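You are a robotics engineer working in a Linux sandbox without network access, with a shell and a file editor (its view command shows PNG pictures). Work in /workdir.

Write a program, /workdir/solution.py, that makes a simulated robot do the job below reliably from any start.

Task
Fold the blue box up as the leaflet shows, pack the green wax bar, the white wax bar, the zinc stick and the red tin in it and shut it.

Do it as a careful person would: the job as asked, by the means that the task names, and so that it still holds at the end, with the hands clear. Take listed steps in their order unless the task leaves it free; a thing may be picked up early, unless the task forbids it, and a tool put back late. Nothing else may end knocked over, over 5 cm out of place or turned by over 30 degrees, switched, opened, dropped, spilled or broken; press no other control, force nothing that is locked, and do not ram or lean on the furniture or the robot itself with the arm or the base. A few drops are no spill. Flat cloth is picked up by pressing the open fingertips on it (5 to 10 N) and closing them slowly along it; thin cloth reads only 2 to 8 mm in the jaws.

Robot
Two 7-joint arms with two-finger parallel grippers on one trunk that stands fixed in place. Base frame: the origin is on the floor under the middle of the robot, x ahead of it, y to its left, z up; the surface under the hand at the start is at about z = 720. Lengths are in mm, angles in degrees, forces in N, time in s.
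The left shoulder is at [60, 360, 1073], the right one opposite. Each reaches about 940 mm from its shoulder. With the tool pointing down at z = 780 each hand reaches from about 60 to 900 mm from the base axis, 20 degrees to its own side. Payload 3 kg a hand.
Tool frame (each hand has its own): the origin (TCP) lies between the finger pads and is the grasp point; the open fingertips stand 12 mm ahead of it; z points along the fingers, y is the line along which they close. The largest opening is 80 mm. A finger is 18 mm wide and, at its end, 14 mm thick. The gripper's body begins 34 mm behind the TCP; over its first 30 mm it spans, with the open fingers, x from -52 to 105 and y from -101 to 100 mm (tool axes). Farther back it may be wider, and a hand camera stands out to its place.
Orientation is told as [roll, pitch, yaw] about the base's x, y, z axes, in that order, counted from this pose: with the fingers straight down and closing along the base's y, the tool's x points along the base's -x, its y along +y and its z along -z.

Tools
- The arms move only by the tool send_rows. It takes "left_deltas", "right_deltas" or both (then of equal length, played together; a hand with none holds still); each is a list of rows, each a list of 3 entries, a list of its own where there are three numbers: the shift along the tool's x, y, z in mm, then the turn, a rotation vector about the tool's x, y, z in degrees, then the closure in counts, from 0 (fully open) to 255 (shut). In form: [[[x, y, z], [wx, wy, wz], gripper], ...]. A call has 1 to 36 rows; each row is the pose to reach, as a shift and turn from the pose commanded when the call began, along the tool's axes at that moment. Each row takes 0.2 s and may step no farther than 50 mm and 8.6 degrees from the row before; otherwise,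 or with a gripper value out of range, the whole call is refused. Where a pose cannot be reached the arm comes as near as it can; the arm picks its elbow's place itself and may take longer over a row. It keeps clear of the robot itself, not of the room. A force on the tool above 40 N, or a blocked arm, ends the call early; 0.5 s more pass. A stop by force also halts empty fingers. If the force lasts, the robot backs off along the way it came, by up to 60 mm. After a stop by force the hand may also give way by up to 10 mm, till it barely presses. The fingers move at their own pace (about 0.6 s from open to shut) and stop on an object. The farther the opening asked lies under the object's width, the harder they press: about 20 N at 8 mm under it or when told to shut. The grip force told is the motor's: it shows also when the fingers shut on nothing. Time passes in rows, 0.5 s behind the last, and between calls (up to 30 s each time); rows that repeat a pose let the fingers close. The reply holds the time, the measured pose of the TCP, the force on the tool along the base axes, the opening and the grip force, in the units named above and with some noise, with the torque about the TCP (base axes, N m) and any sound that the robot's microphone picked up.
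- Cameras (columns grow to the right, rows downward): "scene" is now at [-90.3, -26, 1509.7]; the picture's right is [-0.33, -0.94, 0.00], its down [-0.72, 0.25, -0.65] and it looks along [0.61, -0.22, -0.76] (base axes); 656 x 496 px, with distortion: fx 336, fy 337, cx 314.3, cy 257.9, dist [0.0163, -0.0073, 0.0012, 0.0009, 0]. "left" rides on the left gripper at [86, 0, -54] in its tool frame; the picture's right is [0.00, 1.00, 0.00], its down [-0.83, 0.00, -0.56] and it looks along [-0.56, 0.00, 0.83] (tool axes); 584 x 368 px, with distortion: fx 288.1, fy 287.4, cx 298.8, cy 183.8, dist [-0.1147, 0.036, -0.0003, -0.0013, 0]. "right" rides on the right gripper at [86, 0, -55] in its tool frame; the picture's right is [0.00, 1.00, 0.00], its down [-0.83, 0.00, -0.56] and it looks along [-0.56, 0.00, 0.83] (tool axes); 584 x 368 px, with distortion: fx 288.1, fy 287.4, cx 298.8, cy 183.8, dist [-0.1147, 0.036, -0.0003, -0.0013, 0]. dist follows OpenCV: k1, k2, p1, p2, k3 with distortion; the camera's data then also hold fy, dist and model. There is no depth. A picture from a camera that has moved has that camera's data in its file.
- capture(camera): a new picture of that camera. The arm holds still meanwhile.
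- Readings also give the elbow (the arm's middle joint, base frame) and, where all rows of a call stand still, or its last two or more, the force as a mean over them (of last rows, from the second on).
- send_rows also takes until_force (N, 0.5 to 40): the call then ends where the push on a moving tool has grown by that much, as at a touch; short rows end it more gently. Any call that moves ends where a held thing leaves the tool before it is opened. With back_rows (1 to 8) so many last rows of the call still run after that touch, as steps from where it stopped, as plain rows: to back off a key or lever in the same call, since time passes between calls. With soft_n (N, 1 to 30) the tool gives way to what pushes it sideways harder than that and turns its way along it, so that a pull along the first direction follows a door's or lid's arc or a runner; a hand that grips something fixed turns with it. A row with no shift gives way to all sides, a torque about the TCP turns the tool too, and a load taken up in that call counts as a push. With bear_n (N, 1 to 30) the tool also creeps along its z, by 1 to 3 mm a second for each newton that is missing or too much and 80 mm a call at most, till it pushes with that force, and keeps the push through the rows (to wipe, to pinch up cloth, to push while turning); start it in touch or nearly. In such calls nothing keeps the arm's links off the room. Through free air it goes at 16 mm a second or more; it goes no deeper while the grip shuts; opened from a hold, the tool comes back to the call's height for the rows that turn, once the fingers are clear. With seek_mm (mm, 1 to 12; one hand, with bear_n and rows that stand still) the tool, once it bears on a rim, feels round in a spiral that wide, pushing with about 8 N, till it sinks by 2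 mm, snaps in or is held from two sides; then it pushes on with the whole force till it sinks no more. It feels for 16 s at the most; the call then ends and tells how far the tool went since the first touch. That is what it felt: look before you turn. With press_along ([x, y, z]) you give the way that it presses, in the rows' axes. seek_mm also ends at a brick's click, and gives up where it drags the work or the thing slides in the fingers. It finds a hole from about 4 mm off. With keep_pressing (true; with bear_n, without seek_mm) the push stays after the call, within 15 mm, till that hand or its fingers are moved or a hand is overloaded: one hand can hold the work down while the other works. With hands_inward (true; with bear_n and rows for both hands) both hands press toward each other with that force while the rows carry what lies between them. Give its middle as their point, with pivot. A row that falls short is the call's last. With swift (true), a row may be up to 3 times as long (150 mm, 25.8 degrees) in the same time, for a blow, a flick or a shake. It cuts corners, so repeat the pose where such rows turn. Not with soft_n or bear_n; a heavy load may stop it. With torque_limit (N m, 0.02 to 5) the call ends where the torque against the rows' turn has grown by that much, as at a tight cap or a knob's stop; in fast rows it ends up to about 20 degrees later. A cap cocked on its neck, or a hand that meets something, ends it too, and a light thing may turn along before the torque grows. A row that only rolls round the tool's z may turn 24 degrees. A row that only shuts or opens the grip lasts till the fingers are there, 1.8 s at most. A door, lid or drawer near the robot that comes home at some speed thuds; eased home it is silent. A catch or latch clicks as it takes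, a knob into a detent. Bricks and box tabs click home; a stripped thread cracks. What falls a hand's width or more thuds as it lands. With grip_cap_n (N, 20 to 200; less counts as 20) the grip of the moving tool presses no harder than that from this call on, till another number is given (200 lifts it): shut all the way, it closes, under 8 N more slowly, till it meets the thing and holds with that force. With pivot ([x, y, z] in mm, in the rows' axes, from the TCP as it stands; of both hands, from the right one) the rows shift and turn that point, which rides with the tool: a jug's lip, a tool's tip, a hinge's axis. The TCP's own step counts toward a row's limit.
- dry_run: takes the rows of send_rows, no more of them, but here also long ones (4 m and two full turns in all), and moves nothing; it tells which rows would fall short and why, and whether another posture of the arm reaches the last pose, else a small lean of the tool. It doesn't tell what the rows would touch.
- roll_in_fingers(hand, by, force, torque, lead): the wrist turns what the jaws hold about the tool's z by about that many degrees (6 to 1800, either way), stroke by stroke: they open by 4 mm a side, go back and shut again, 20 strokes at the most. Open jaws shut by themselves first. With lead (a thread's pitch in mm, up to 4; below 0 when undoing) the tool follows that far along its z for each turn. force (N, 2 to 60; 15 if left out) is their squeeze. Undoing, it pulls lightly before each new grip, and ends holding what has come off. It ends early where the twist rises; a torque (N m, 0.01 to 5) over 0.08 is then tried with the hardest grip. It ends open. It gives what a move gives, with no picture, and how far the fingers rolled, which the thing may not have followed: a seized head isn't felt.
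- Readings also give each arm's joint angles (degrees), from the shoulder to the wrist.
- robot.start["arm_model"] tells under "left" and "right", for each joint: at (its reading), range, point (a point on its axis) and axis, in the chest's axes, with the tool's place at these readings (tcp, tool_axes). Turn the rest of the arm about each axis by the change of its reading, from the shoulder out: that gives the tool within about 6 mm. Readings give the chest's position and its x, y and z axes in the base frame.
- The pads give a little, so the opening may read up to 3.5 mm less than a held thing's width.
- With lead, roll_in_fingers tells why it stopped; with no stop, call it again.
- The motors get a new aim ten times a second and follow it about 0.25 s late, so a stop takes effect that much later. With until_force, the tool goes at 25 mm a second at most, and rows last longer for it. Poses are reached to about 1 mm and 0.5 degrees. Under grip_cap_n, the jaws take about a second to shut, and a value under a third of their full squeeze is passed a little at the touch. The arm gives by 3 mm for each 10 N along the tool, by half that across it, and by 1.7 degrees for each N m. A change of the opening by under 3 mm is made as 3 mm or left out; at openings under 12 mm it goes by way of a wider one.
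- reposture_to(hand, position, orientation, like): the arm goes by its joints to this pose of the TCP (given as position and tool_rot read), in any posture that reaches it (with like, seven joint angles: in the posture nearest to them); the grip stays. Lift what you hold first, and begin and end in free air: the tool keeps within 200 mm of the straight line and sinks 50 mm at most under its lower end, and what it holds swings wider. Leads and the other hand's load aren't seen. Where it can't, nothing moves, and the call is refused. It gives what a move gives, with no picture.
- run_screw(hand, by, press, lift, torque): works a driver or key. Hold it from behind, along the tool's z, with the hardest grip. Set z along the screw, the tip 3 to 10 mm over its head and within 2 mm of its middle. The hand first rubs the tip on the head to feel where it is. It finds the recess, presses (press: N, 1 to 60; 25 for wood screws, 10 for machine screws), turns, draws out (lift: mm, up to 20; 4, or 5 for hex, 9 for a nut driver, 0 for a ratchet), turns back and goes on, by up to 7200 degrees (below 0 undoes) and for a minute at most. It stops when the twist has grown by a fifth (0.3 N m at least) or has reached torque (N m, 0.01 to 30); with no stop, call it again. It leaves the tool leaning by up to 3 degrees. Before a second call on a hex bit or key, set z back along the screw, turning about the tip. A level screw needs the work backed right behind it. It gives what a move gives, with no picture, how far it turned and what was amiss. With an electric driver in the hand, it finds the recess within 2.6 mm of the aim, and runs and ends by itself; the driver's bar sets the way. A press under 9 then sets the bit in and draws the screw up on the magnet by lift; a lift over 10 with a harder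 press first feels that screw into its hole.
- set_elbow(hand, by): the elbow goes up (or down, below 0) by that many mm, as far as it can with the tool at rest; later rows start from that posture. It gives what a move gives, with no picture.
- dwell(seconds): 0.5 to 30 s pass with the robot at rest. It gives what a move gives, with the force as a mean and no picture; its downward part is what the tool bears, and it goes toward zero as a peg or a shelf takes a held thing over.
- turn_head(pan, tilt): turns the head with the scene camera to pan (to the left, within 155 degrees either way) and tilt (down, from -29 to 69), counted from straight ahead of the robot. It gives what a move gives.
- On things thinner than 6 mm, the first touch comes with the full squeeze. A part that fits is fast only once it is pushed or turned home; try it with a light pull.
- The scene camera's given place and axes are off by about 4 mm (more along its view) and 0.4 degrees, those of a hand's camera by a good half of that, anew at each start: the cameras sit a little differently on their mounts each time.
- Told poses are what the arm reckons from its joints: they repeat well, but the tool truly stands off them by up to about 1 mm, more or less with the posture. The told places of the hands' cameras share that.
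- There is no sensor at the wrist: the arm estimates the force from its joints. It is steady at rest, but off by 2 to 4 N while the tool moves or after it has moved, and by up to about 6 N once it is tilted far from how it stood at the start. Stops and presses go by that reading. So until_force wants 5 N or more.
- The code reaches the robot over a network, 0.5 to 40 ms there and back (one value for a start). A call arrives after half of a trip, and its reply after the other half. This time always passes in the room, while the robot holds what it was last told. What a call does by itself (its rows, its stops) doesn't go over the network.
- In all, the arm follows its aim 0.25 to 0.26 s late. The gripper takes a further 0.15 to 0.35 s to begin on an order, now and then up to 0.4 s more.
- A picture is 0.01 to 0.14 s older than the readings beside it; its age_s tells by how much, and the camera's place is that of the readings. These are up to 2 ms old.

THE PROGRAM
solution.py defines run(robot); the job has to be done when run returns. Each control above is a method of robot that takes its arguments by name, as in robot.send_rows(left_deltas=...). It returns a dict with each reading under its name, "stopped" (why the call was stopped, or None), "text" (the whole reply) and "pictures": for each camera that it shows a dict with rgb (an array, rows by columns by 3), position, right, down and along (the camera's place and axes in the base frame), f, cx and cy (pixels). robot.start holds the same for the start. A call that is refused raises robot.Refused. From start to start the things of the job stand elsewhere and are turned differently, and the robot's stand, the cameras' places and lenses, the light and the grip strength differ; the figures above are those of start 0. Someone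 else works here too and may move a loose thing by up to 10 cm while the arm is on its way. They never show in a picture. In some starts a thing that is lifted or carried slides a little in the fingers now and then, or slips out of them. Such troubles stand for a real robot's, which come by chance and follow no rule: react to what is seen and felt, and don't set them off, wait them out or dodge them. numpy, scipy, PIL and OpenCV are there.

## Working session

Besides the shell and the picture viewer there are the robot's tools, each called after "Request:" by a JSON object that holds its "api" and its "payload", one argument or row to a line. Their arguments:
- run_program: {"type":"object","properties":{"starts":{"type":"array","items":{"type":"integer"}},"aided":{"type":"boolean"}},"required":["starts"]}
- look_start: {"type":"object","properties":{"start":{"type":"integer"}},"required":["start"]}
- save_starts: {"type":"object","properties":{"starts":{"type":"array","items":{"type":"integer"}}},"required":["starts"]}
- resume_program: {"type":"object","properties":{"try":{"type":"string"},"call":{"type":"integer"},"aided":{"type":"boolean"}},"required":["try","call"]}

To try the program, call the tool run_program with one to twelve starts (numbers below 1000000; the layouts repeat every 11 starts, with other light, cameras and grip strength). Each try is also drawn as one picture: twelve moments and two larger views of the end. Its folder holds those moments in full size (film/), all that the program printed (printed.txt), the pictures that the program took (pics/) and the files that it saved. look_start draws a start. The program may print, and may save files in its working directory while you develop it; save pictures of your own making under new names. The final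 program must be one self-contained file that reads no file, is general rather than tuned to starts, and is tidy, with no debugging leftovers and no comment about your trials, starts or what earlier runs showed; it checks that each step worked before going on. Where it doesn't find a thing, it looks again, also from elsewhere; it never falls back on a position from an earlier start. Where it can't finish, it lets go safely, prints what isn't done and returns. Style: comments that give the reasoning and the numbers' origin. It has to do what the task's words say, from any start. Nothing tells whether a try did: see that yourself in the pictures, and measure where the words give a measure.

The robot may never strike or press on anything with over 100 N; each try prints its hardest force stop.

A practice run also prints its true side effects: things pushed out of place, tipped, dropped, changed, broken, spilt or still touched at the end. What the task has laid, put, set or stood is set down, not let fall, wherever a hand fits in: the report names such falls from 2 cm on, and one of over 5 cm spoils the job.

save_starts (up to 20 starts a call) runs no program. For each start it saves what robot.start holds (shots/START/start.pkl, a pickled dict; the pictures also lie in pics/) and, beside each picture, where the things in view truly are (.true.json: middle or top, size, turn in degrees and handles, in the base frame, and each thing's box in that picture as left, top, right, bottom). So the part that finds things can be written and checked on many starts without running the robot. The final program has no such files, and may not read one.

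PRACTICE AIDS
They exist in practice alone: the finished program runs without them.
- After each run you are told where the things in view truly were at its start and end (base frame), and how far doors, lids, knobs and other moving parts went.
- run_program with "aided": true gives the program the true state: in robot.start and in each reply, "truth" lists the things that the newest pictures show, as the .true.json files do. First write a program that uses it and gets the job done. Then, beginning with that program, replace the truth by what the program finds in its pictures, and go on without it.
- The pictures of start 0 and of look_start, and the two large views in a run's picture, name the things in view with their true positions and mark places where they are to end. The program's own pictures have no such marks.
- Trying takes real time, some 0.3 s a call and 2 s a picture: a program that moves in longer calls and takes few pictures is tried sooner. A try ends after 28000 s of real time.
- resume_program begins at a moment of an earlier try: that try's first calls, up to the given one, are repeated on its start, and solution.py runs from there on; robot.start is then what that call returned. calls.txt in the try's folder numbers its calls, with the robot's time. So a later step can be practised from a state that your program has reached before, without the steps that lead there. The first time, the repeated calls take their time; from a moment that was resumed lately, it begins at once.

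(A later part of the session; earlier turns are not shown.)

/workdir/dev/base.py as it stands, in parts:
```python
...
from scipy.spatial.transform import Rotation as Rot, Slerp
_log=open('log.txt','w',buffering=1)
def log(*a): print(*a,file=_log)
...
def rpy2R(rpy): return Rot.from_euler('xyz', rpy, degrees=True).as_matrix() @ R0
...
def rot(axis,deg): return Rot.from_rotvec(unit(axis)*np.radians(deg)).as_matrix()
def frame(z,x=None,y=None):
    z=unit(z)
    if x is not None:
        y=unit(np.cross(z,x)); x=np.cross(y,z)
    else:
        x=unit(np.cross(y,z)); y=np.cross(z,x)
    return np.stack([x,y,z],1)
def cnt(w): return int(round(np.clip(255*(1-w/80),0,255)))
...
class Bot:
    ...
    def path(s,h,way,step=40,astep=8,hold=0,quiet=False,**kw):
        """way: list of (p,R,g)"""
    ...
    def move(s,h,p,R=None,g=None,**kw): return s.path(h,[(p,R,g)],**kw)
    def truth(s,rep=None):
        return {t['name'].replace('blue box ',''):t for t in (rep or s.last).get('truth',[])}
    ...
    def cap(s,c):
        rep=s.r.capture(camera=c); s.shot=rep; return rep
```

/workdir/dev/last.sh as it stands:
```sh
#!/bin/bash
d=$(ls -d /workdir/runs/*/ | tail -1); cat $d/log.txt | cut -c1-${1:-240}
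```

View /tmp/m.png

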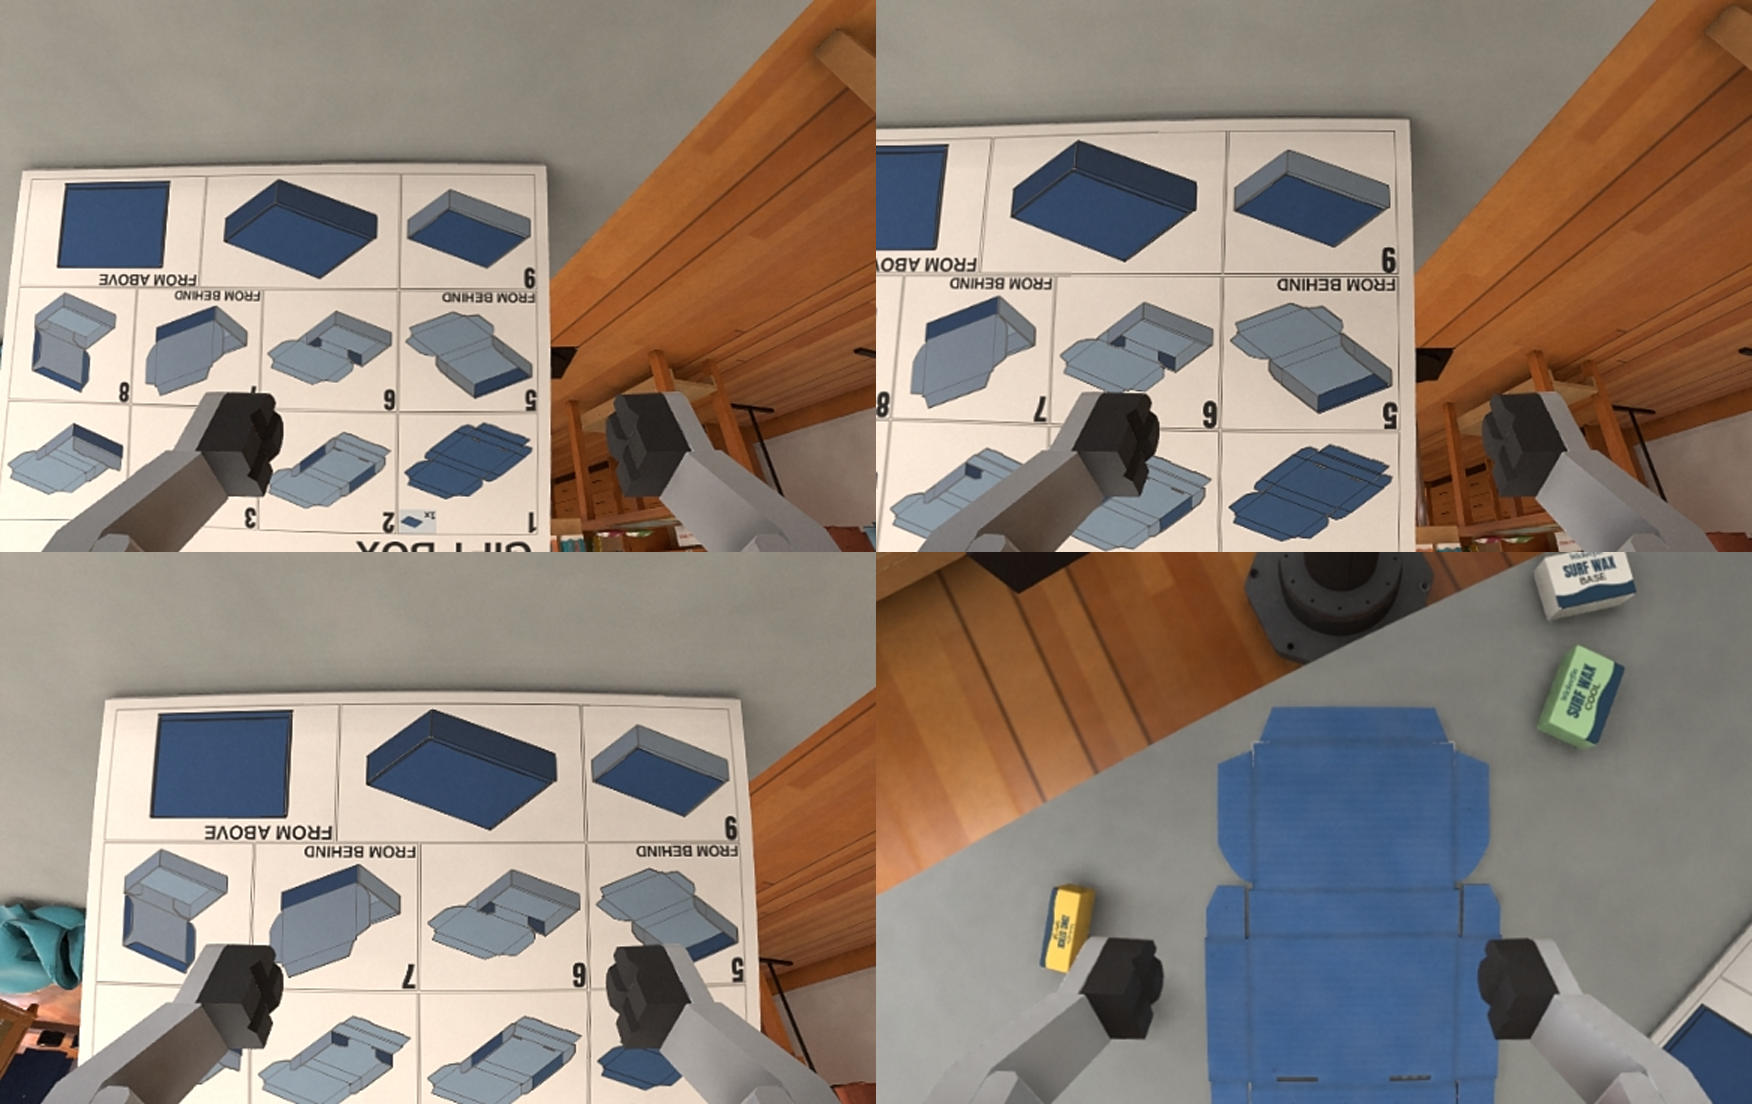

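```bash
cd /workdir && python3 -c "
import cv2,numpy as np
a=cv2.imread('runs/002_start0/pics/006_left.png')[::-1,::-1][:280,60:540]
cv2.imwrite('/tmp/m.png',cv2.resize(a,None,fx=3.2,fy=3.2,interpolation=cv2.INTER_CUBIC))
"
```

```text
(no output)
```

View /tmp/m.png

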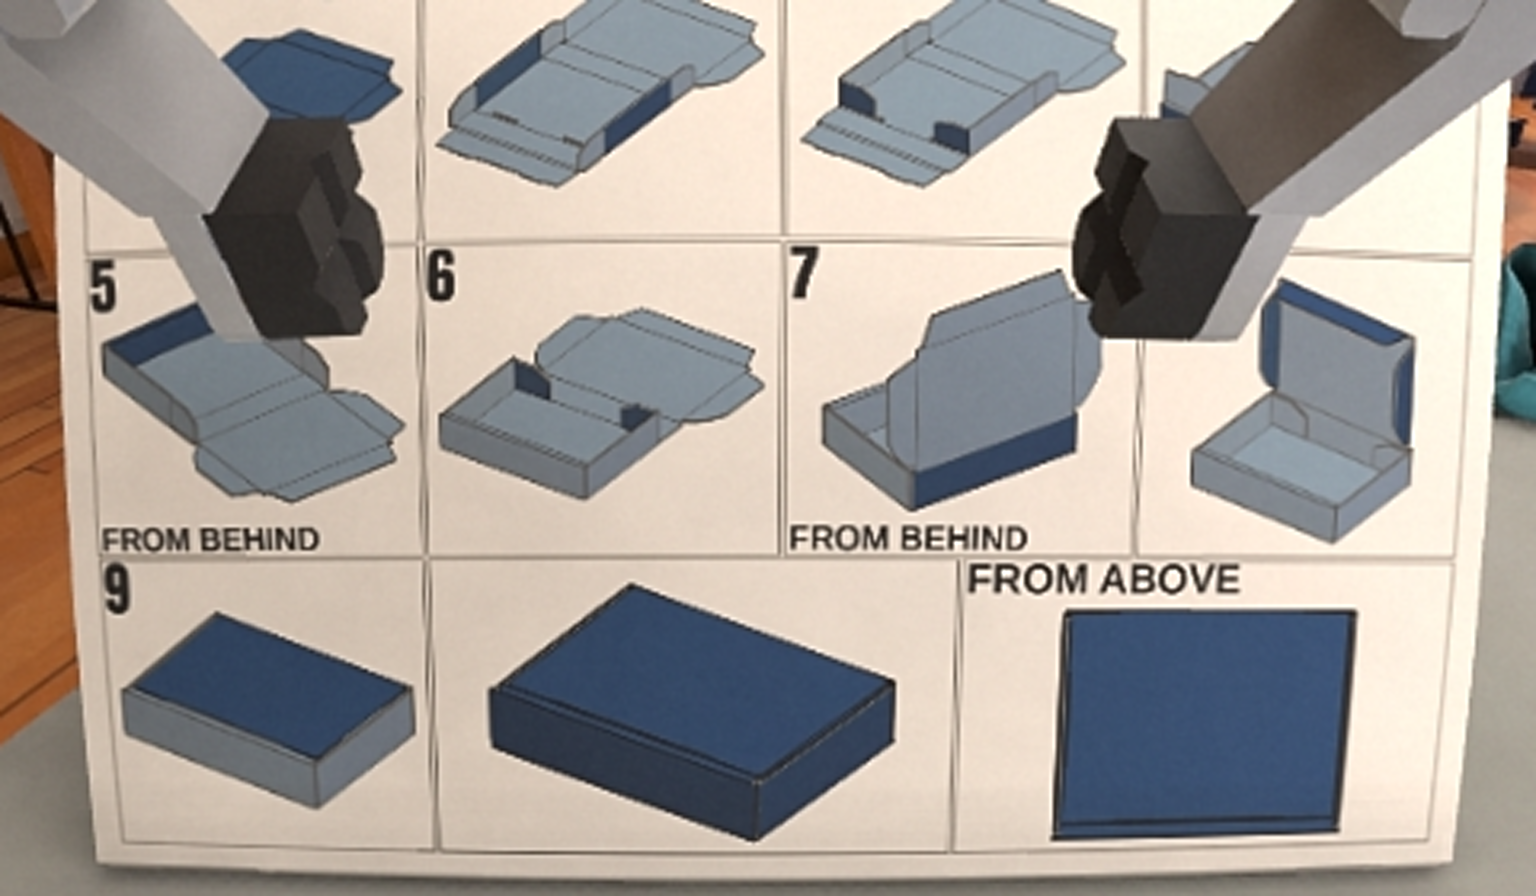

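```bash
cd /workdir && cat > dev/prim.py <<'EOF'
Z=np.array([0,0,1.])
def boxframe(b):
    bx=b.truth()['blue box']; Q=rot(Z,bx['yaw']); return np.array([*bx['centre'][:2],720.]),Q[:,0],Q[:,1]
def meas(b,h):
    r=b.last; return np.array(r[h+'_position']),rpy2R(r[h+'_tool_rot']),r[h+'_gripper_width']
def stroke_pose(L,D,d,a):
    """opening and tilt that put the worker pad on the panel at angle a"""
    a=np.radians(a); pv=np.array([-D-14,3.])
    def pt(r): return np.array([r*np.cos(a)+1.5*np.sin(a),1.5+r*np.sin(a)-1.5*np.cos(a)])-pv
    E=pt(L); s=np.sqrt(E@E-d*d); t=np.arctan2(E[1],E[0])-np.arctan2(d,s)
    if a-t>np.pi/2:
        E=pt(L-d); s=np.hypot(*E); t=np.arctan2(E[1],E[0])
    return s-14,np.degrees(t)
class Vice:
    """one finger presses the card at D inside the hinge, the other works"""
    def __init__(s,b,names,hinge,out,D,cam,h='right'):
        s.b,s.names,s.hinge,s.out,s.D,s.cam,s.h=b,names,hinge,out,D,cam,h
        s.off=np.zeros(3); s.F0=np.zeros(3)
    def pose(s,w,t,up=0,lag=0):
        t=np.radians(t); u=s.out*np.cos(t)+Z*np.sin(t); z=s.out*np.sin(t)-Z*np.cos(t)
        pv=s.hinge+s.out*(-s.D-14)+3*Z
        p=pv+u*(14+w/2)-12*z+s.off+up*Z
        t+=np.radians(lag); u=s.out*np.cos(t)+Z*np.sin(t); z=s.out*np.sin(t)-Z*np.cos(t)
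        return p,frame(z,y=-u*s.cam)
    def F(s): return np.array(s.b.last[s.h+'_contact_force'])-s.F0
    def rep(s,tag):
        b=s.b; p,R,w=meas(b,s.h); f=lambda q:'(%.1f %.1f)'%((q-s.hinge)@s.out,q[2]-720)
        T=b.truth(); ax=np.cross(s.out,Z); F=s.F(); bx=T.get('blue box',{})
        log('%-7s t%.0f in'%(tag,b.last['time']),f(p+R@[0,s.cam*(w/2+14),12]),'out',f(p+R@[0,-s.cam*w/2,12]),'tilt %.1f w %.1f/%.1f gf %.0f'%(np.degrees(np.arcsin(R[:,2]@s.out)),w,80*(1-b.g[s.h]/255),b.last[s.h+'_gripper_force']),
            'F %.0f %.0f %.0f T %.2f'%(F@s.out,F@ax,F[2],np.array(b.last[s.h+'_torque'])@ax),[T[n]['now'] for n in s.names if n in T],bx.get('centre',[0,0])[:2],bx.get('yaw'),(b.last['stopped'] or '')[:70])
    def go(s,way,tag=None,**kw):
        s.b.path(s.h,way,quiet=True,**kw)
        if tag: s.rep(tag)
        if s.b.last['stopped']: s.rep('STOP'); raise RuntimeError('stop')
    def null(s,N,k=1): s.off-=k*(np.array([0,0,N])-s.F())*np.array([.35,.35,.42])
    def place(s,w,t,N,high=80):
        s.off=np.zeros(3)
        s.go([(*s.pose(w,t,high),cnt(w)),(*s.pose(w,t,4),cnt(w))],hold=3); s.F0=np.array(s.b.last[s.h+'_contact_force'])
        s.go([s.pose(w,t,-3)],step=4,hold=2)
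        s.off=-3*Z
        for i in range(3):
            s.null(N); s.go([s.pose(w,t)],step=6,hold=2)
            if abs(s.F()[2]-N)<2 and np.linalg.norm(s.F()[:2])<3: break
        s.rep('pressed')
EOF
cat dev/base.py dev/prim.py > solution.py; cat >> solution.py <<'EOF'
def lift1(b,name,hinge,out,L,D,cam,under,N,t0,dt):
    v=Vice(b,[name],hinge,out,D,cam); log(name,'D',D,'under',under,'N',N,'t0',t0)
    w0=min(80,D+L+6); wc=D+L
    try:
        v.place(w0,t0,N)
        v.go([(*v.pose(wc,t0),cnt(wc-under))],'closed',step=2,hold=6,grip_cap_n=20)
        t=t0
        for a1 in (6,12,18,24,30):
            w,t1=stroke_pose(L,D,0,a1); t1+=2.5
            way=[(*v.pose(w,tt),cnt(wc-under)) for tt in np.linspace(t,t1,int((t1-t)/dt)+2)[1:]]; t=t1
            v.go(way,'a%d'%a1,hold=2,grip_cap_n=20); v.null(N,.6)
    except RuntimeError: pass
    b.move('right',b.p['right'],g=cnt(w0),hold=3,quiet=True)
    b.move('right',b.p['right']+15*Z,step=5,quiet=True); b.move('right',b.p['right']+70*Z,quiet=True); v.rep('off')
def run(robot):
    b=Bot(robot)
    b.move('left',[450,200,1050],quiet=True)
    c,ex,ey=boxframe(b)
    b.move('right',c+200*Z,frame(-Z,x=-ey),quiet=True); b.cap('scene')
    lift1(b,'right side',c+91.5*ex,ex,39,36,1,9,25,-0.5,0.7)
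    c,ex,ey=boxframe(b)
    lift1(b,'left side',c-91.5*ex,-ex,39,20,-1,9,25,-0.5,0.7)
    c,ex,ey=boxframe(b)
    lift1(b,'right lid wing',c+87*ex+180*ey,ex,31,31,1,7,22,-0.5,1.2)
EOF
python3 - <<'EOF'
import numpy as np
exec(open('/workdir/dev/base.py').read().replace("open('log.txt'","open('/tmp/log.txt'"))
Z=np.array([0,0,1.]); ex=np.array([0,-1.,0])
print(frame(-Z,y=-ex))
EOF
```

```text
[[-1.  0. -0.]
 [ 0.  1. -0.]
 [ 0. -0. -1.]]
```

Request:
{"api": "run_program", "payload": {
  "starts": [7],
  "aided": true
}}

```text
start 7: the program ran to its end; ended at 74 s after 44 calls; force stops 0; side effects: none; picture: runs/015_start7/film.png
truly, at the start (base frame, mm): blue box middle [628.0, -283.0, 721.0], turned -91.0 degrees; green wax bar middle [508.0, -56.0, 732.0], turned -62.0 degrees; blue box inside top [629.0, -283.0, 723.0], turned -91.0 degrees; white wax bar middle [599.0, 6.0, 732.0], turned 4.0 degrees; zinc stick middle [561.0, -484.0, 733.0], turned 80.0 degrees; red tin middle [762.0, -463.0, 731.0], turned 30.0 degrees; blue box left side middle [630.0, -172.0, 721.0], turned to 0.0 degrees (shut 90.0, open 0.0); blue box left front ear middle [540.0, -171.0, 721.0], turned to 0.0 degrees (shut 90.0, open 0.0); blue box left back ear middle [718.0, -174.0, 721.0], turned to 0.0 degrees (shut 90.0, open 0.0); blue box right front ear middle [536.0, -393.0, 721.0], turned to 0.0 degrees (shut 90.0, open 0.0); blue box inner wall middle [494.0, -281.0, 721.0], turned to 0.0 degrees (shut 90.0, open 0.0); blue box left lid wing middle [804.0, -185.0, 721.0], turned to 0.0 degrees (shut 90.0, open 0.0); blue box wall top middle [516.0, -281.0, 721.0], turned to -0.0 degrees (shut 90.0, open 0.0); blue box front wall middle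 [539.0, -282.0, 721.0], turned to -0.0 degrees (shut 90.0, open 0.0); blue box right side middle [626.0, -394.0, 721.0], turned to 0.0 degrees (shut 90.0, open 0.0); blue box back wall middle [716.0, -285.0, 721.0], turned to -0.0 degrees (shut 90.0, open 0.0)
truly, at the end (base frame, mm): blue box middle [619.0, -280.0, 722.0], turned -91.0 degrees; green wax bar middle [508.0, -56.0, 732.0], turned -62.0 degrees; blue box inside top [621.0, -280.0, 723.0], turned -91.0 degrees; white wax bar middle [599.0, 6.0, 732.0], turned 4.0 degrees; zinc stick middle [561.0, -484.0, 733.0], turned 80.0 degrees; red tin middle [762.0, -463.0, 731.0], turned 30.0 degrees; blue box right lid wing middle [793.0, -383.0, 722.0], turned to 0.1 degrees (shut 90.0, open 0.0); blue box lid middle [791.0, -282.0, 721.0], turned to 0.0 degrees (shut 90.0, open 0.0); blue box right back ear middle [706.0, -391.0, 724.0], turned to 0.0 degrees (shut 90.0, open 0.0); blue box lid flap middle [870.0, -283.0, 722.0], turned to 0.1 degrees (shut 90.0, open 0.0); blue box back wall middle [708.0, -281.0, 722.0], turned to -0.0 degrees (shut 90.0, open 0.0); blue box right side middle [618.0, -391.0, 724.0], turned to 7.1 degrees (shut 90.0, open 0.0); blue box left lid wing middle [795.0, -180.0, 722.0], turned to 0.0 degrees (shut 90.0, open 0.0); blue box left back ear middle [708.0, -170.0, 722.0], turned to 0.0 degrees (shut 90.0, open 0.0); blue box left side middle [620.0, -169.0, 722.0], turned to 0.4 degrees (shut 90.0, open 0.0); blue box right front ear middle [528.0, -390.0, 724.0], turned to 0.0 degrees (shut 90.0, open 0.0)
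truly, parts that move: blue box left side turns from 90 (shut) to 0 (open) degrees: 0 at the start, 0 to 15.6 on the way, 0.4 at the end; blue box left front ear turns from 90 (shut) to 0 (open) degrees: 0 at the start, 0 to 0 on the way, 0 at the end; blue box left back ear turns from 90 (shut) to 0 (open) degrees: 0 at the start, 0 to 0 on the way, 0 at the end; blue box right front ear turns from 90 (shut) to 0 (open) degrees: 0 at the start, 0 to 0 on the way, 0 at the end; blue box inner wall turns from 90 (shut) to 0 (open) degrees: 0 at the start, 0 to 0 on the way, -0 at the end; blue box left lid wing turns from 90 (shut) to 0 (open) degrees: 0 at the start, 0 to 0 on the way, 0 at the end; blue box wall top turns from 90 (shut) to 0 (open) degrees: -0 at the start, -0 to -0 on the way, -0 at the end; blue box front wall turns from 90 (shut) to 0 (open) degrees: -0 at the start, -0 to -0 on the way, 0 at the end
```

```bash
cd /workdir && dev/last.sh
```

```text
right side D 36 under 9 N 25 t0 -0.5
pressed t10 in (-49.9 2.9) out (44.1 0.5) tilt -1.5 w 80.0/80.0 gf 0 F -1 3 24 T -0.65 [0.0] [628.0, -283.0] -91.0 
closed  t12 in (-47.0 2.9) out (40.2 0.6) tilt -1.5 w 73.2/65.9 gf 18 F 4 0 23 T -0.85 [0.1] [628.0, -284.0] -91.0 
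a6      t15 in (-46.5 2.3) out (39.6 4.9) tilt 1.7 w 72.2/65.9 gf 19 F 4 -0 21 T -0.86 [6.5] [628.0, -284.0] -91.0 
a12     t17 in (-46.2 1.7) out (39.4 7.8) tilt 4.1 w 71.8/65.9 gf 17 F 5 0 20 T -1.01 [11.1] [628.0, -284.0] -91.0 
a18     t19 in (-46.4 1.3) out (38.6 11.0) tilt 6.5 w 71.6/65.9 gf 16 F 4 1 22 T -1.22 [15.7] [628.0, -284.0] -91.0 
a24     t21 in (-46.2 1.0) out (37.5 14.8) tilt 9.4 w 70.8/65.9 gf 13 F 4 1 23 T -1.21 [21.5] [628.0, -284.0] -91.0 
a30     t22 in (-46.3 0.7) out (36.2 17.4) tilt 11.5 w 70.2/65.9 gf 11 F 3 0 24 T -1.34 [25.7] [628.0, -284.0] -91.0 
off     t27 in (-51.3 70.2) out (40.1 92.3) tilt 13.6 w 80.0/80.0 gf 0 F -2 -1 -1 T 0.08 [7.1] [625.0, -276.0] -92.0 
left side D 20 under 9 N 25 t0 -0.5
pressed t35 in (-34.3 2.9) out (44.6 0.5) tilt -1.7 w 65.0/64.9 gf 0 F 0 -1 25 T -0.88 [0.0] [625.0, -276.0] -92.0 
closed  t37 in (-31.8 2.8) out (38.2 1.0) tilt -1.5 w 56.0/49.9 gf 16 F 1 0 24 T -0.58 [0.7] [625.0, -275.0] -92.0 
a6      t39 in (-31.9 2.3) out (37.8 4.8) tilt 2.1 w 55.8/49.9 gf 16 F 1 -2 22 T -0.56 [6.3] [625.0, -275.0] -92.0 
a12     t41 in (-31.7 1.5) out (37.4 7.8) tilt 5.2 w 55.4/49.9 gf 15 F 3 3 20 T -0.61 [11.0] [625.0, -275.0] -92.0 
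a18     t43 in (-31.8 1.0) out (36.7 11.0) tilt 8.3 w 55.2/49.9 gf 14 F 0 0 24 T -0.90 [15.6] [625.0, -275.0] -92.0 
a24     t45 in (-30.8 0.5) out (32.3 13.4) tilt 11.6 w 50.4/49.9 gf 0 F -2 -0 21 T -0.68 [0.4] [625.0, -275.0] -92.0 
a30     t47 in (-31.0 0.3) out (31.0 16.8) tilt 14.9 w 50.2/49.9 gf 0 F -0 1 24 T -0.90 [0.4] [625.0, -275.0] -92.0 
off     t52 in (-38.7 68.9) out (37.3 91.1) tilt 16.3 w 65.2/64.9 gf 0 F -2 1 -0 T 0.25 [0.4] [622.0, -282.0] -91.0 
right lid wing D 31 under 7 N 22 t0 -0.5
pressed t60 in (-44.6 2.5) out (37.6 0.3) tilt -1.6 w 68.2/68.1 gf 0 F 0 -0 20 T -0.55 [0.1] [623.0, -282.0] -91.0 
closed  t62 in (-41.5 2.6) out (32.1 0.6) tilt -1.6 w 59.6/54.9 gf 12 F 5 1 20 T -0.70 [0.2] [623.0, -283.0] -91.0 
a6      t64 in (-41.4 1.9) out (32.1 3.7) tilt 1.4 w 59.6/54.9 gf 11 F 4 -2 18 T -0.73 [6.2] [623.0, -283.0] -91.0 
a12     t65 in (-41.3 1.6) out (31.8 6.5) tilt 3.8 w 59.2/54.9 gf 11 F 5 1 18 T -0.94 [11.0] [623.0, -283.0] -91.0 
a18     t67 in (-41.1 1.3) out (31.3 8.6) tilt 5.8 w 58.8/54.9 gf 9 F 4 1 20 T -0.97 [14.7] [623.0, -283.0] -91.0 
a24     t68 in (-40.7 0.8) out (28.1 11.2) tilt 8.6 w 55.6/54.9 gf 0 F 2 1 20 T -0.88 [0.1] [623.0, -283.0] -91.0 
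a30     t70 in (-40.6 0.7) out (27.7 14.2) tilt 11.2 w 55.6/54.9 gf 0 F 1 1 19 T -0.78 [0.1] [623.0, -283.0] -91.0 
off     t74 in (-44.8 68.9) out (35.3 86.3) tilt 12.3 w 68.0/68.1 gf 0 F 1 2 -1 T -0.04 [0.1] [619.0, -280.0] -91.0 
```

```bash
cd /workdir && cat dev/base.py dev/prim.py > solution.py; cat >> solution.py <<'EOF'
def lift1(b,name,hinge,out,L,D,cam,under,N,t0,dt,under2=None):
    v=Vice(b,[name],hinge,out,D,cam); log(name,'D',D,'under',under,under2,'N',N,'t0',t0,'dt',dt)
    w0=min(80,D+L+6); wc=D+L; w=wc; t1=t0
    try:
        v.place(w0,t0,N)
        v.go([(*v.pose(wc,t0),cnt(wc-under))],step=2,hold=6,grip_cap_n=20)
        v.go([(*v.pose(wc,0.5),cnt(wc-under))],'closed',astep=.7,hold=3,grip_cap_n=20)
        wc=b.last['right_gripper_width']
        if under2: v.go([(*v.pose(wc,0.5),cnt(wc-under2))],'eased',astep=.7,hold=3,grip_cap_n=20)
        w,t1=stroke_pose(L,D,0,27); t1+=3
        way=[]
        for a in np.linspace(3,27,int(t1/dt)+1):
            w,t=stroke_pose(L,D,0,a); way.append(v.pose(w,t+2.5,up=a*.02))
        v.go(way,'top',hold=2,grip_cap_n=20)
    except RuntimeError: pass
    v.off[:2]=0; v.off[2]=1
    b.move('right',*v.pose(w,t1),step=4,hold=1,quiet=True)
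    b.move('right',*v.pose(w0,t1,5),g=cnt(w0),hold=2,quiet=True)
    b.move('right',b.p['right']+70*Z,quiet=True); log('   rest',b.truth().get(name,{}).get('now'))
def run(robot):
    b=Bot(robot)
    b.move('left',[450,200,1050],quiet=True)
    c,ex,ey=boxframe(b)
    b.move('right',c+200*Z+80*ey,frame(-Z,x=-ey),quiet=True); b.cap('scene')
    k=int(c[0])%3
    P=[(10,25,-2.5,1,None),(10,25,-2.5,1,4),(7,22,-2,2,None)]
    c,ex,ey=boxframe(b)
    lift1(b,'right side',c+91.5*ex,ex,39,34,1,*P[0])
    c,ex,ey=boxframe(b)
    lift1(b,'left side',c-91.5*ex,-ex,39,34,-1,*P[1])
    c,ex,ey=boxframe(b)
    lift1(b,'right lid wing',c+87*ex+180*ey,ex,31,31,1,*P[2])
    c,ex,ey=boxframe(b)
    lift1(b,'left lid wing',c-87*ex+180*ey,-ex,31,31,-1,*P[0])
EOF
```

```text
(no output)
```

Request:
{"api": "run_program", "payload": {
  "starts": [7,6],
  "aided": true
}}

```text
start 7: the program ran to its end; ended at 75 s after 46 calls; force stops 1, the hardest at 40 N; side effects: none; picture: runs/016_start7/film.png
truly, at the start (base frame, mm): blue box middle [628.0, -283.0, 721.0], turned -91.0 degrees; green wax bar middle [508.0, -56.0, 732.0], turned -62.0 degrees; blue box inside top [629.0, -283.0, 723.0], turned -91.0 degrees; white wax bar middle [599.0, 6.0, 732.0], turned 4.0 degrees; zinc stick middle [561.0, -484.0, 733.0], turned 80.0 degrees; red tin middle [762.0, -463.0, 731.0], turned 30.0 degrees; blue box left side middle [630.0, -172.0, 721.0], turned to 0.0 degrees (shut 90.0, open 0.0); blue box left front ear middle [540.0, -171.0, 721.0], turned to 0.0 degrees (shut 90.0, open 0.0); blue box left back ear middle [718.0, -174.0, 721.0], turned to 0.0 degrees (shut 90.0, open 0.0); blue box right front ear middle [536.0, -393.0, 721.0],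 turned to 0.0 degrees (shut 90.0, open 0.0); blue box inner wall middle [494.0, -281.0, 721.0], turned to 0.0 degrees (shut 90.0, open 0.0); blue box left lid wing middle [804.0, -185.0, 721.0], turned to 0.0 degrees (shut 90.0, open 0.0); blue box wall top middle [516.0, -281.0, 721.0], turned to -0.0 degrees (shut 90.0, open 0.0); blue box front wall middle [539.0, -282.0, 721.0], turned to -0.0 degrees (shut 90.0, open 0.0); blue box right side middle [626.0, -394.0, 721.0], turned to 0.0 degrees (shut 90.0, open 0.0); blue box back wall middle [716.0, -285.0, 721.0], turned to -0.0 degrees (shut 90.0, open 0.0)
truly, at the end (base frame, mm): blue box middle [625.0, -281.0, 722.0], turned -91.0 degrees; green wax bar middle [508.0, -56.0, 732.0], turned -62.0 degrees; blue box inside top [627.0, -281.0, 723.0], turned -91.0 degrees; white wax bar middle [599.0, 6.0, 732.0], turned 4.0 degrees; zinc stick middle [561.0, -484.0, 733.0], turned 80.0 degrees; red tin middle [762.0, -463.0, 731.0], turned 30.0 degrees; blue box left lid wing middle [801.0, -181.0, 723.0], turned to 6.7 degrees (shut 90.0, open 0.0); blue box lid middle [797.0, -283.0, 721.0], turned to 0.0 degrees (shut 90.0, open 0.0); blue box left back ear middle [714.0, -171.0, 722.0], turned to 0.2 degrees (shut 90.0, open 0.0); blue box lid flap middle [876.0, -284.0, 722.0], turned to 0.1 degrees (shut 90.0, open 0.0); blue box back wall middle [714.0, -282.0, 722.0], turned to -0.1 degrees (shut 90.0, open 0.0); blue box left side middle [626.0, -170.0, 722.0], turned to 0.0 degrees (shut 90.0, open 0.0); blue box right lid wing middle [799.0, -384.0, 722.0], turned to 0.0 degrees (shut 90.0, open 0.0); blue box right back ear middle [712.0, -393.0, 722.0], turned to 0.0 degrees (shut 90.0, open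 0.0); blue box right side middle [624.0, -392.0, 722.0], turned to 0.5 degrees (shut 90.0, open 0.0); blue box left front ear middle [536.0, -169.0, 722.0], turned to 0.1 degrees (shut 90.0, open 0.0)
truly, parts that move: blue box left side turns from 90 (shut) to 0 (open) degrees: 0 at the start, 0 to 2.6 on the way, 0 at the end; blue box left front ear turns from 90 (shut) to 0 (open) degrees: 0 at the start, 0 to 0.1 on the way, 0.1 at the end; blue box left back ear turns from 90 (shut) to 0 (open) degrees: 0 at the start, 0 to 0.2 on the way, 0.2 at the end; blue box right front ear turns from 90 (shut) to 0 (open) degrees: 0 at the start, 0 to 0.2 on the way, 0.2 at the end; blue box inner wall turns from 90 (shut) to 0 (open) degrees: 0 at the start, 0 to 0 on the way, -0 at the end; blue box left lid wing turns from 90 (shut) to 0 (open) degrees: 0 at the start, 0 to 24 on the way, 6.7 at the end; blue box wall top turns from 90 (shut) to 0 (open) degrees: -0 at the start, -0 to -0 on the way, -0 at the end; blue box front wall turns from 90 (shut) to 0 (open) degrees: -0 at the start, -0 to 0.1 on the way, 0.1 at the end

start 6: the program ran to its end; ended at 72 s after 45 calls; force stops 1, the hardest at 40 N; side effects: none; picture: runs/016_start6/film.png
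truly, at the start (base frame, mm): blue box middle [588.0, -295.0, 721.0], turned -81.0 degrees; green wax bar middle [639.0, -18.0, 732.0], turned -118.0 degrees; blue box inside top [589.0, -295.0, 723.0], turned -81.0 degrees; white wax bar middle [547.0, -70.0, 732.0], turned -98.0 degrees; zinc stick middle [562.0, -560.0, 733.0], turned -168.0 degrees; red tin middle [759.0, -494.0, 731.0], turned -66.0 degrees; blue box right front ear middle [516.0, -419.0, 721.0], turned to 0.0 degrees (shut 90.0, open 0.0); blue box left back ear middle [657.0, -172.0, 721.0], turned to 0.0 degrees (shut 90.0, open 0.0); blue box left side middle [570.0, -185.0, 721.0], turned to 0.0 degrees (shut 90.0, open 0.0); blue box inner wall middle [455.0, -316.0, 721.0], turned to -0.0 degrees (shut 90.0, open 0.0); blue box wall top middle [477.0, -313.0, 721.0], turned to -0.0 degrees (shut 90.0, open 0.0); blue box left lid wing middle [744.0, -167.0, 721.0], turned to 0.0 degrees (shut 90.0, open 0.0); blue box left front ear middle [482.0, -200.0, 721.0], turned to 0.0 degrees (shut 90.0, open 0.0); blue box front wall middle [500.0, -309.0, 721.0], turned to -0.0 degrees (shut 90.0, open 0.0); blue box right side middle [605.0, -405.0, 721.0], turned to 0.0 degrees (shut 90.0, open 0.0); blue box back wall middle [675.0, -281.0, 721.0], turned to -0.0 degrees (shut 90.0, open 0.0)
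truly, at the end (base frame, mm): blue box middle [586.0, -300.0, 722.0], turned -81.0 degrees; green wax bar middle [639.0, -18.0, 732.0], turned -118.0 degrees; blue box inside top [588.0, -300.0, 723.0], turned -81.0 degrees; white wax bar middle [547.0, -70.0, 732.0], turned -98.0 degrees; zinc stick middle [562.0, -560.0, 733.0], turned -168.0 degrees; red tin middle [759.0, -494.0, 731.0], turned -66.0 degrees; blue box left lid wing middle [743.0, -173.0, 723.0], turned to 6.4 degrees (shut 90.0, open 0.0); blue box lid middle [757.0, -273.0, 722.0], turned to 0.0 degrees (shut 90.0, open 0.0); blue box left back ear middle [656.0, -177.0, 722.0], turned to 0.0 degrees (shut 90.0, open 0.0); blue box lid flap middle [835.0, -261.0, 722.0], turned to 0.1 degrees (shut 90.0, open 0.0); blue box back wall middle [674.0, -286.0, 722.0], turned to -0.1 degrees (shut 90.0, open 0.0); blue box left side middle [569.0, -190.0, 722.0], turned to 0.0 degrees (shut 90.0, open 0.0); blue box right lid wing middle [775.0, -373.0, 723.0], turned to 6.6 degrees (shut 90.0, open 0.0); blue box right back ear middle [691.0, -396.0, 722.0], turned to 0.0 degrees (shut 90.0, open 0.0); blue box right side middle [604.0, -410.0, 722.0], turned to 0.1 degrees (shut 90.0, open 0.0); blue box left front ear middle [480.0, -205.0, 722.0], turned to 0.0 degrees (shut 90.0, open 0.0)
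truly, parts that move: blue box right front ear turns from 90 (shut) to 0 (open) degrees: 0 at the start, 0 to 0 on the way, 0 at the end; blue box left back ear turns from 90 (shut) to 0 (open) degrees: 0 at the start, 0 to 0 on the way, 0 at the end; blue box left side turns from 90 (shut) to 0 (open) degrees: 0 at the start, 0 to 2 on the way, 0 at the end; blue box inner wall turns from 90 (shut) to 0 (open) degrees: -0 at the start, -0 to -0 on the way, -0 at the end; blue box wall top turns from 90 (shut) to 0 (open) degrees: -0 at the start, -0 to -0 on the way, -0 at the end; blue box left lid wing turns from 90 (shut) to 0 (open) degrees: 0 at the start, 0 to 23.6 on the way, 6.4 at the end; blue box left front ear turns from 90 (shut) to 0 (open) degrees: 0 at the start, 0 to 0 on the way, 0 at the end; blue box front wall turns from 90 (shut) to 0 (open) degrees: -0 at the start, -0 to 0.1 on the way, 0 at the end
```

```bash
cd /workdir && cat runs/016*/log.txt runs/017*/log.txt | cut -c1-200
```

```text
right side D 34 under 10 None N 25 t0 -2.5 dt 1
pressed t11 in (-48.4 3.5) out (45.2 0.7) tilt -1.7 w 79.6/79.1 gf 0 F -2 2 23 T 0.49 [0.0] [588.0, -295.0] -81.0 
closed  t14 in (-41.1 4.1) out (39.4 1.2) tilt -2.0 w 66.5/63.1 gf 0 F -1 -1 0 T 0.16 [0.1] [586.0, -292.0] -81.0 stopped in row 3 (right hand): the force on the tool passed its limit 
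STOP    t14 in (-41.1 4.1) out (39.4 1.2) tilt -2.0 w 66.5/63.1 gf 0 F -1 -1 0 T 0.16 [0.1] [586.0, -292.0] -81.0 stopped in row 3 (right hand): the force on the tool passed its limit 
   rest 0.1
left side D 34 under 10 4 N 25 t0 -2.5 dt 1
pressed t25 in (-48.9 3.4) out (43.4 0.6) tilt -1.7 w 78.3/79.1 gf 0 F -1 -2 26 T 0.57 [0.0] [586.0, -291.0] -81.0 
closed  t29 in (-42.9 3.2) out (36.3 2.4) tilt -0.6 w 65.2/63.1 gf 5 F 9 -2 20 T -0.80 [2.0] [586.0, -293.0] -81.0 
eased   t31 in (-45.5 3.0) out (31.3 2.2) tilt -0.6 w 62.8/61.2 gf 5 F 9 -2 20 T -0.84 [1.7] [586.0, -298.0] -81.0 
top     t34 in (-46.4 1.8) out (27.4 16.5) tilt 11.3 w 61.3/61.2 gf 0 F 1 -1 14 T -0.85 [0.0] [586.0, -299.0] -81.0 
   rest 0.0
right lid wing D 31 under 7 None N 22 t0 -2 dt 2
pressed t44 in (-44.0 3.4) out (38.5 0.8) tilt -1.8 w 68.5/68.1 gf 0 F -1 3 20 T 0.08 [0.0] [587.0, -298.0] -81.0 
closed  t48 in (-40.4 3.0) out (32.5 2.7) tilt -0.2 w 58.9/54.9 gf 11 F 5 -0 16 T -0.57 [3.5] [587.0, -299.0] -81.0 
top     t50 in (-41.5 1.9) out (28.5 14.8) tilt 10.4 w 57.1/54.9 gf 5 F 7 -1 12 T -0.75 [24.7] [586.0, -297.0] -81.0 
   rest 6.6
left lid wing D 31 under 10 None N 25 t0 -2.5 dt 1
pressed t61 in (-46.0 3.2) out (36.0 0.5) tilt -1.9 w 68.0/68.1 gf 0 F -0 0 24 T 0.14 [0.0] [586.0, -298.0] -81.0 
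closed  t66 in (-39.6 3.1) out (31.3 2.3) tilt -0.7 w 56.9/52.1 gf 13 F 7 2 20 T -0.74 [2.3] [586.0, -297.0] -81.0 
top     t69 in (-41.9 1.4) out (26.5 13.3) tilt 9.9 w 55.4/52.1 gf 9 F 5 2 16 T -0.95 [23.6] [586.0, -300.0] -81.0 
   rest 6.4
right side D 34 under 10 None N 25 t0 -2.5 dt 1
pressed t11 in (-48.6 3.0) out (45.2 0.4) tilt -1.6 w 79.8/79.1 gf 0 F -0 2 24 T 0.35 [0.0] [628.0, -283.0] -91.0 
closed  t14 in (-38.5 3.2) out (38.2 1.0) tilt -1.6 w 62.8/63.1 gf 0 F -1 1 2 T -0.16 [0.6] [628.0, -281.0] -91.0 stopped in row 2 (right hand): the force on the tool passed its limit 
STOP    t14 in (-38.5 3.2) out (38.2 1.0) tilt -1.6 w 62.8/63.1 gf 0 F -1 1 2 T -0.16 [0.6] [628.0, -281.0] -91.0 stopped in row 2 (right hand): the force on the tool passed its limit 
   rest 0.5
left side D 34 under 10 4 N 25 t0 -2.5 dt 1
pressed t25 in (-47.8 2.7) out (44.9 -0.1) tilt -1.7 w 78.8/79.1 gf 0 F 0 -1 25 T 0.24 [0.1] [627.0, -278.0] -91.0 
closed  t29 in (-41.6 2.5) out (37.2 2.0) tilt -0.4 w 64.8/63.1 gf 8 F 6 -2 22 T -0.88 [2.5] [627.0, -278.0] -91.0 
eased   t31 in (-43.9 2.4) out (33.3 2.2) tilt -0.1 w 63.2/60.9 gf 8 F 9 -0 21 T -0.87 [2.6] [626.0, -282.0] -91.0 
top     t34 in (-43.5 1.1) out (28.9 16.5) tilt 12.0 w 60.0/60.9 gf 0 F 2 -1 17 T -0.73 [-0.0] [626.0, -282.0] -91.0 
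   rest 0.0
right lid wing D 31 under 7 None N 22 t0 -2 dt 2
pressed t46 in (-44.9 2.5) out (37.1 -0.1) tilt -1.8 w 68.0/68.1 gf 0 F 0 2 21 T 0.23 [0.0] [627.0, -282.0] -91.0 
closed  t50 in (-39.6 2.5) out (32.2 1.5) tilt -0.8 w 57.8/54.9 gf 9 F 6 2 18 T -0.54 [2.2] [627.0, -282.0] -91.0 
top     t53 in (-40.6 1.4) out (26.5 13.7) tilt 10.4 w 54.2/54.9 gf 0 F 5 -1 12 T -0.73 [0.0] [626.0, -280.0] -91.0 
   rest 0.0
left lid wing D 31 under 10 None N 25 t0 -2.5 dt 1
pressed t64 in (-44.6 2.8) out (37.3 0.1) tilt -1.9 w 68.0/68.1 gf 0 F -0 -1 23 T 0.32 [0.0] [626.0, -279.0] -91.0 
closed  t68 in (-38.5 2.3) out (30.9 2.1) tilt -0.2 w 55.4/52.1 gf 12 F 6 1 20 T -0.45 [3.8] [626.0, -278.0] -91.0 
top     t72 in (-40.4 0.9) out (26.5 13.0) tilt 10.3 w 54.0/52.1 gf 7 F 8 2 17 T -0.80 [24.0] [625.0, -281.0] -91.0 
   rest 6.7cat: 'runs/017*/log.txt': No such file or directory
```

```bash
cd /workdir && cat dev/base.py dev/prim.py > solution.py; cat >> solution.py <<'EOF'
def run(robot):
    b=Bot(robot); h='right'
    b.move('left',[450,200,1050],quiet=True)
    t=b.truth(robot.start)['green wax bar']; c=np.array(t['centre']); Q=rot(Z,t['yaw']); R=frame(-Z,x=-Q[:,0])
    b.move(h,c+100*Z,R,255,quiet=True); b.move(h,c+28*Z,hold=2,quiet=True)
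    for dz in (25,24,23,22,21,20,18):
        r=b.move(h,c+dz*Z,hold=2,quiet=True); log(dz,r['right_position'][2],r['right_contact_force'][2])
    b.move(h,c+30*Z,quiet=True)
    for d in (10,4,3,2.5,2,1.5,1,0.5,0):
        b.move(h,c+30*Z,g=cnt(58),hold=3,quiet=True)
        b.move(h,c+(24-d)*Z,hold=2,quiet=True); o=[]
        for w in (45,36):
            r=b.move(h,c+(24-d)*Z,g=cnt(w),hold=7,quiet=True,grip_cap_n=20)
            o.append((r['right_position'][2],r['right_gripper_width'],r['right_gripper_force'],r['right_contact_force'][2]))
        log(d,o)
        b.move(h,b.p[h],g=cnt(58),hold=3,quiet=True)
EOF
```

```text
(no output)
```

Request:
{"api": "run_program", "payload": {
  "starts": [7],
  "aided": true
}}

```text
start 7: the program ran to its end; ended at 97 s after 56 calls; force stops 0; side effects: none; picture: runs/017_start7/film.png
truly, at the start (base frame, mm): blue box middle [628.0, -283.0, 721.0], turned -91.0 degrees; green wax bar middle [508.0, -56.0, 732.0], turned -62.0 degrees; blue box inside top [629.0, -283.0, 723.0], turned -91.0 degrees; white wax bar middle [599.0, 6.0, 732.0], turned 4.0 degrees; zinc stick middle [561.0, -484.0, 733.0], turned 80.0 degrees; red tin middle [762.0, -463.0, 731.0], turned 30.0 degrees; blue box left side middle [630.0, -172.0, 721.0], turned to 0.0 degrees (shut 90.0, open 0.0); blue box left front ear middle [540.0, -171.0, 721.0], turned to 0.0 degrees (shut 90.0, open 0.0); blue box left back ear middle [718.0, -174.0, 721.0], turned to 0.0 degrees (shut 90.0, open 0.0); blue box right front ear middle [536.0, -393.0, 721.0], turned to 0.0 degrees (shut 90.0, open 0.0); blue box inner wall middle [494.0, -281.0, 721.0], turned to 0.0 degrees (shut 90.0, open 0.0); blue box left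 lid wing middle [804.0, -185.0, 721.0], turned to 0.0 degrees (shut 90.0, open 0.0); blue box wall top middle [516.0, -281.0, 721.0], turned to -0.0 degrees (shut 90.0, open 0.0); blue box front wall middle [539.0, -282.0, 721.0], turned to -0.0 degrees (shut 90.0, open 0.0); blue box right side middle [626.0, -394.0, 721.0], turned to 0.0 degrees (shut 90.0, open 0.0); blue box back wall middle [716.0, -285.0, 721.0], turned to -0.0 degrees (shut 90.0, open 0.0)
truly, at the end (base frame, mm): blue box middle [628.0, -283.0, 721.0], turned -91.0 degrees; green wax bar middle [513.0, -53.0, 732.0], turned -62.0 degrees; blue box inside top [629.0, -283.0, 723.0], turned -91.0 degrees; white wax bar middle [599.0, 6.0, 732.0], turned 4.0 degrees; zinc stick middle [561.0, -484.0, 733.0], turned 80.0 degrees; red tin middle [762.0, -463.0, 731.0], turned 30.0 degrees; blue box left front ear middle [540.0, -171.0, 721.0], turned to 0.0 degrees (shut 90.0, open 0.0); blue box left side middle [630.0, -172.0, 721.0], turned to 0.0 degrees (shut 90.0, open 0.0); blue box inner wall middle [494.0, -281.0, 721.0], turned to 0.0 degrees (shut 90.0, open 0.0); blue box wall top middle [516.0, -281.0, 721.0], turned to -0.0 degrees (shut 90.0, open 0.0); blue box front wall middle [539.0, -282.0, 721.0], turned to -0.0 degrees (shut 90.0, open 0.0); blue box left back ear middle [718.0, -174.0, 721.0], turned to 0.0 degrees (shut 90.0, open 0.0); blue box back wall middle [716.0, -285.0, 721.0], turned to -0.0 degrees (shut 90.0, open 0.0); blue box left lid wing middle [804.0, -185.0, 721.0], turned to 0.0 degrees (shut 90.0, open 0.0); blue box right front ear middle [536.0, -393.0, 721.0], turned to 0.0 degrees (shut 90.0, open 0.0); blue box right side middle [626.0, -394.0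, 721.0], turned to 0.0 degrees (shut 90.0, open 0.0)
truly, parts that move: blue box left side turns from 90 (shut) to 0 (open) degrees: 0 at the start, 0 to 0 on the way, 0 at the end; blue box left front ear turns from 90 (shut) to 0 (open) degrees: 0 at the start, 0 to 0 on the way, 0 at the end; blue box left back ear turns from 90 (shut) to 0 (open) degrees: 0 at the start, 0 to 0 on the way, 0 at the end; blue box right front ear turns from 90 (shut) to 0 (open) degrees: 0 at the start, 0 to 0 on the way, 0 at the end; blue box inner wall turns from 90 (shut) to 0 (open) degrees: 0 at the start, 0 to 0 on the way, 0 at the end; blue box left lid wing turns from 90 (shut) to 0 (open) degrees: 0 at the start, 0 to 0 on the way, 0 at the end; blue box wall top turns from 90 (shut) to 0 (open) degrees: -0 at the start, -0 to -0 on the way, -0 at the end; blue box front wall turns from 90 (shut) to 0 (open) degrees: -0 at the start, -0 to -0 on the way, -0 at the end
```

```bash
cd /workdir && dev/last.sh; python3 -c "
import cv2
a=cv2.imread('runs/002_start0/pics/011_right.png')[240:340,170:450]
cv2.imwrite('/tmp/m.png',cv2.resize(a,None,fx=4,fy=4,interpolation=cv2.INTER_CUBIC))"
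```

```text
25 757.0 -1.1
24 755.9 0.8
23 755.6 2.9
22 755.5 6.1
21 755.5 6.2
20 755.4 8.6
18 755.4 13.2
10 [(745.9, 47.2, 14.7, -1.5), (745.9, 46.8, 20.2, -1.5)]
4 [(751.9, 46.8, 12.7, -0.5), (751.8, 46.4, 19.6, -0.4)]
3 [(753.0, 46.8, 13.4, 2.5), (753.0, 46.4, 19.9, 1.1)]
2.5 [(753.7, 46.8, 14.1, 0.8), (753.7, 46.4, 20.1, 0.8)]
2 [(754.2, 46.8, 14.3, 1.0), (754.2, 46.4, 20.3, 0.9)]
1.5 [(754.5, 46.8, 13.7, 0.6), (754.5, 46.4, 19.3, 0.5)]
1 [(755.1, 46.8, 13.5, 0.7), (755.1, 46.4, 19.5, 0.7)]
0.5 [(755.3, 46.8, 13.8, 0.2), (755.7, 36.0, 0.1, 0.4)]
0 [(755.8, 44.8, 0.0, 0.9), (755.8, 35.6, 0.1, 1.0)]
```

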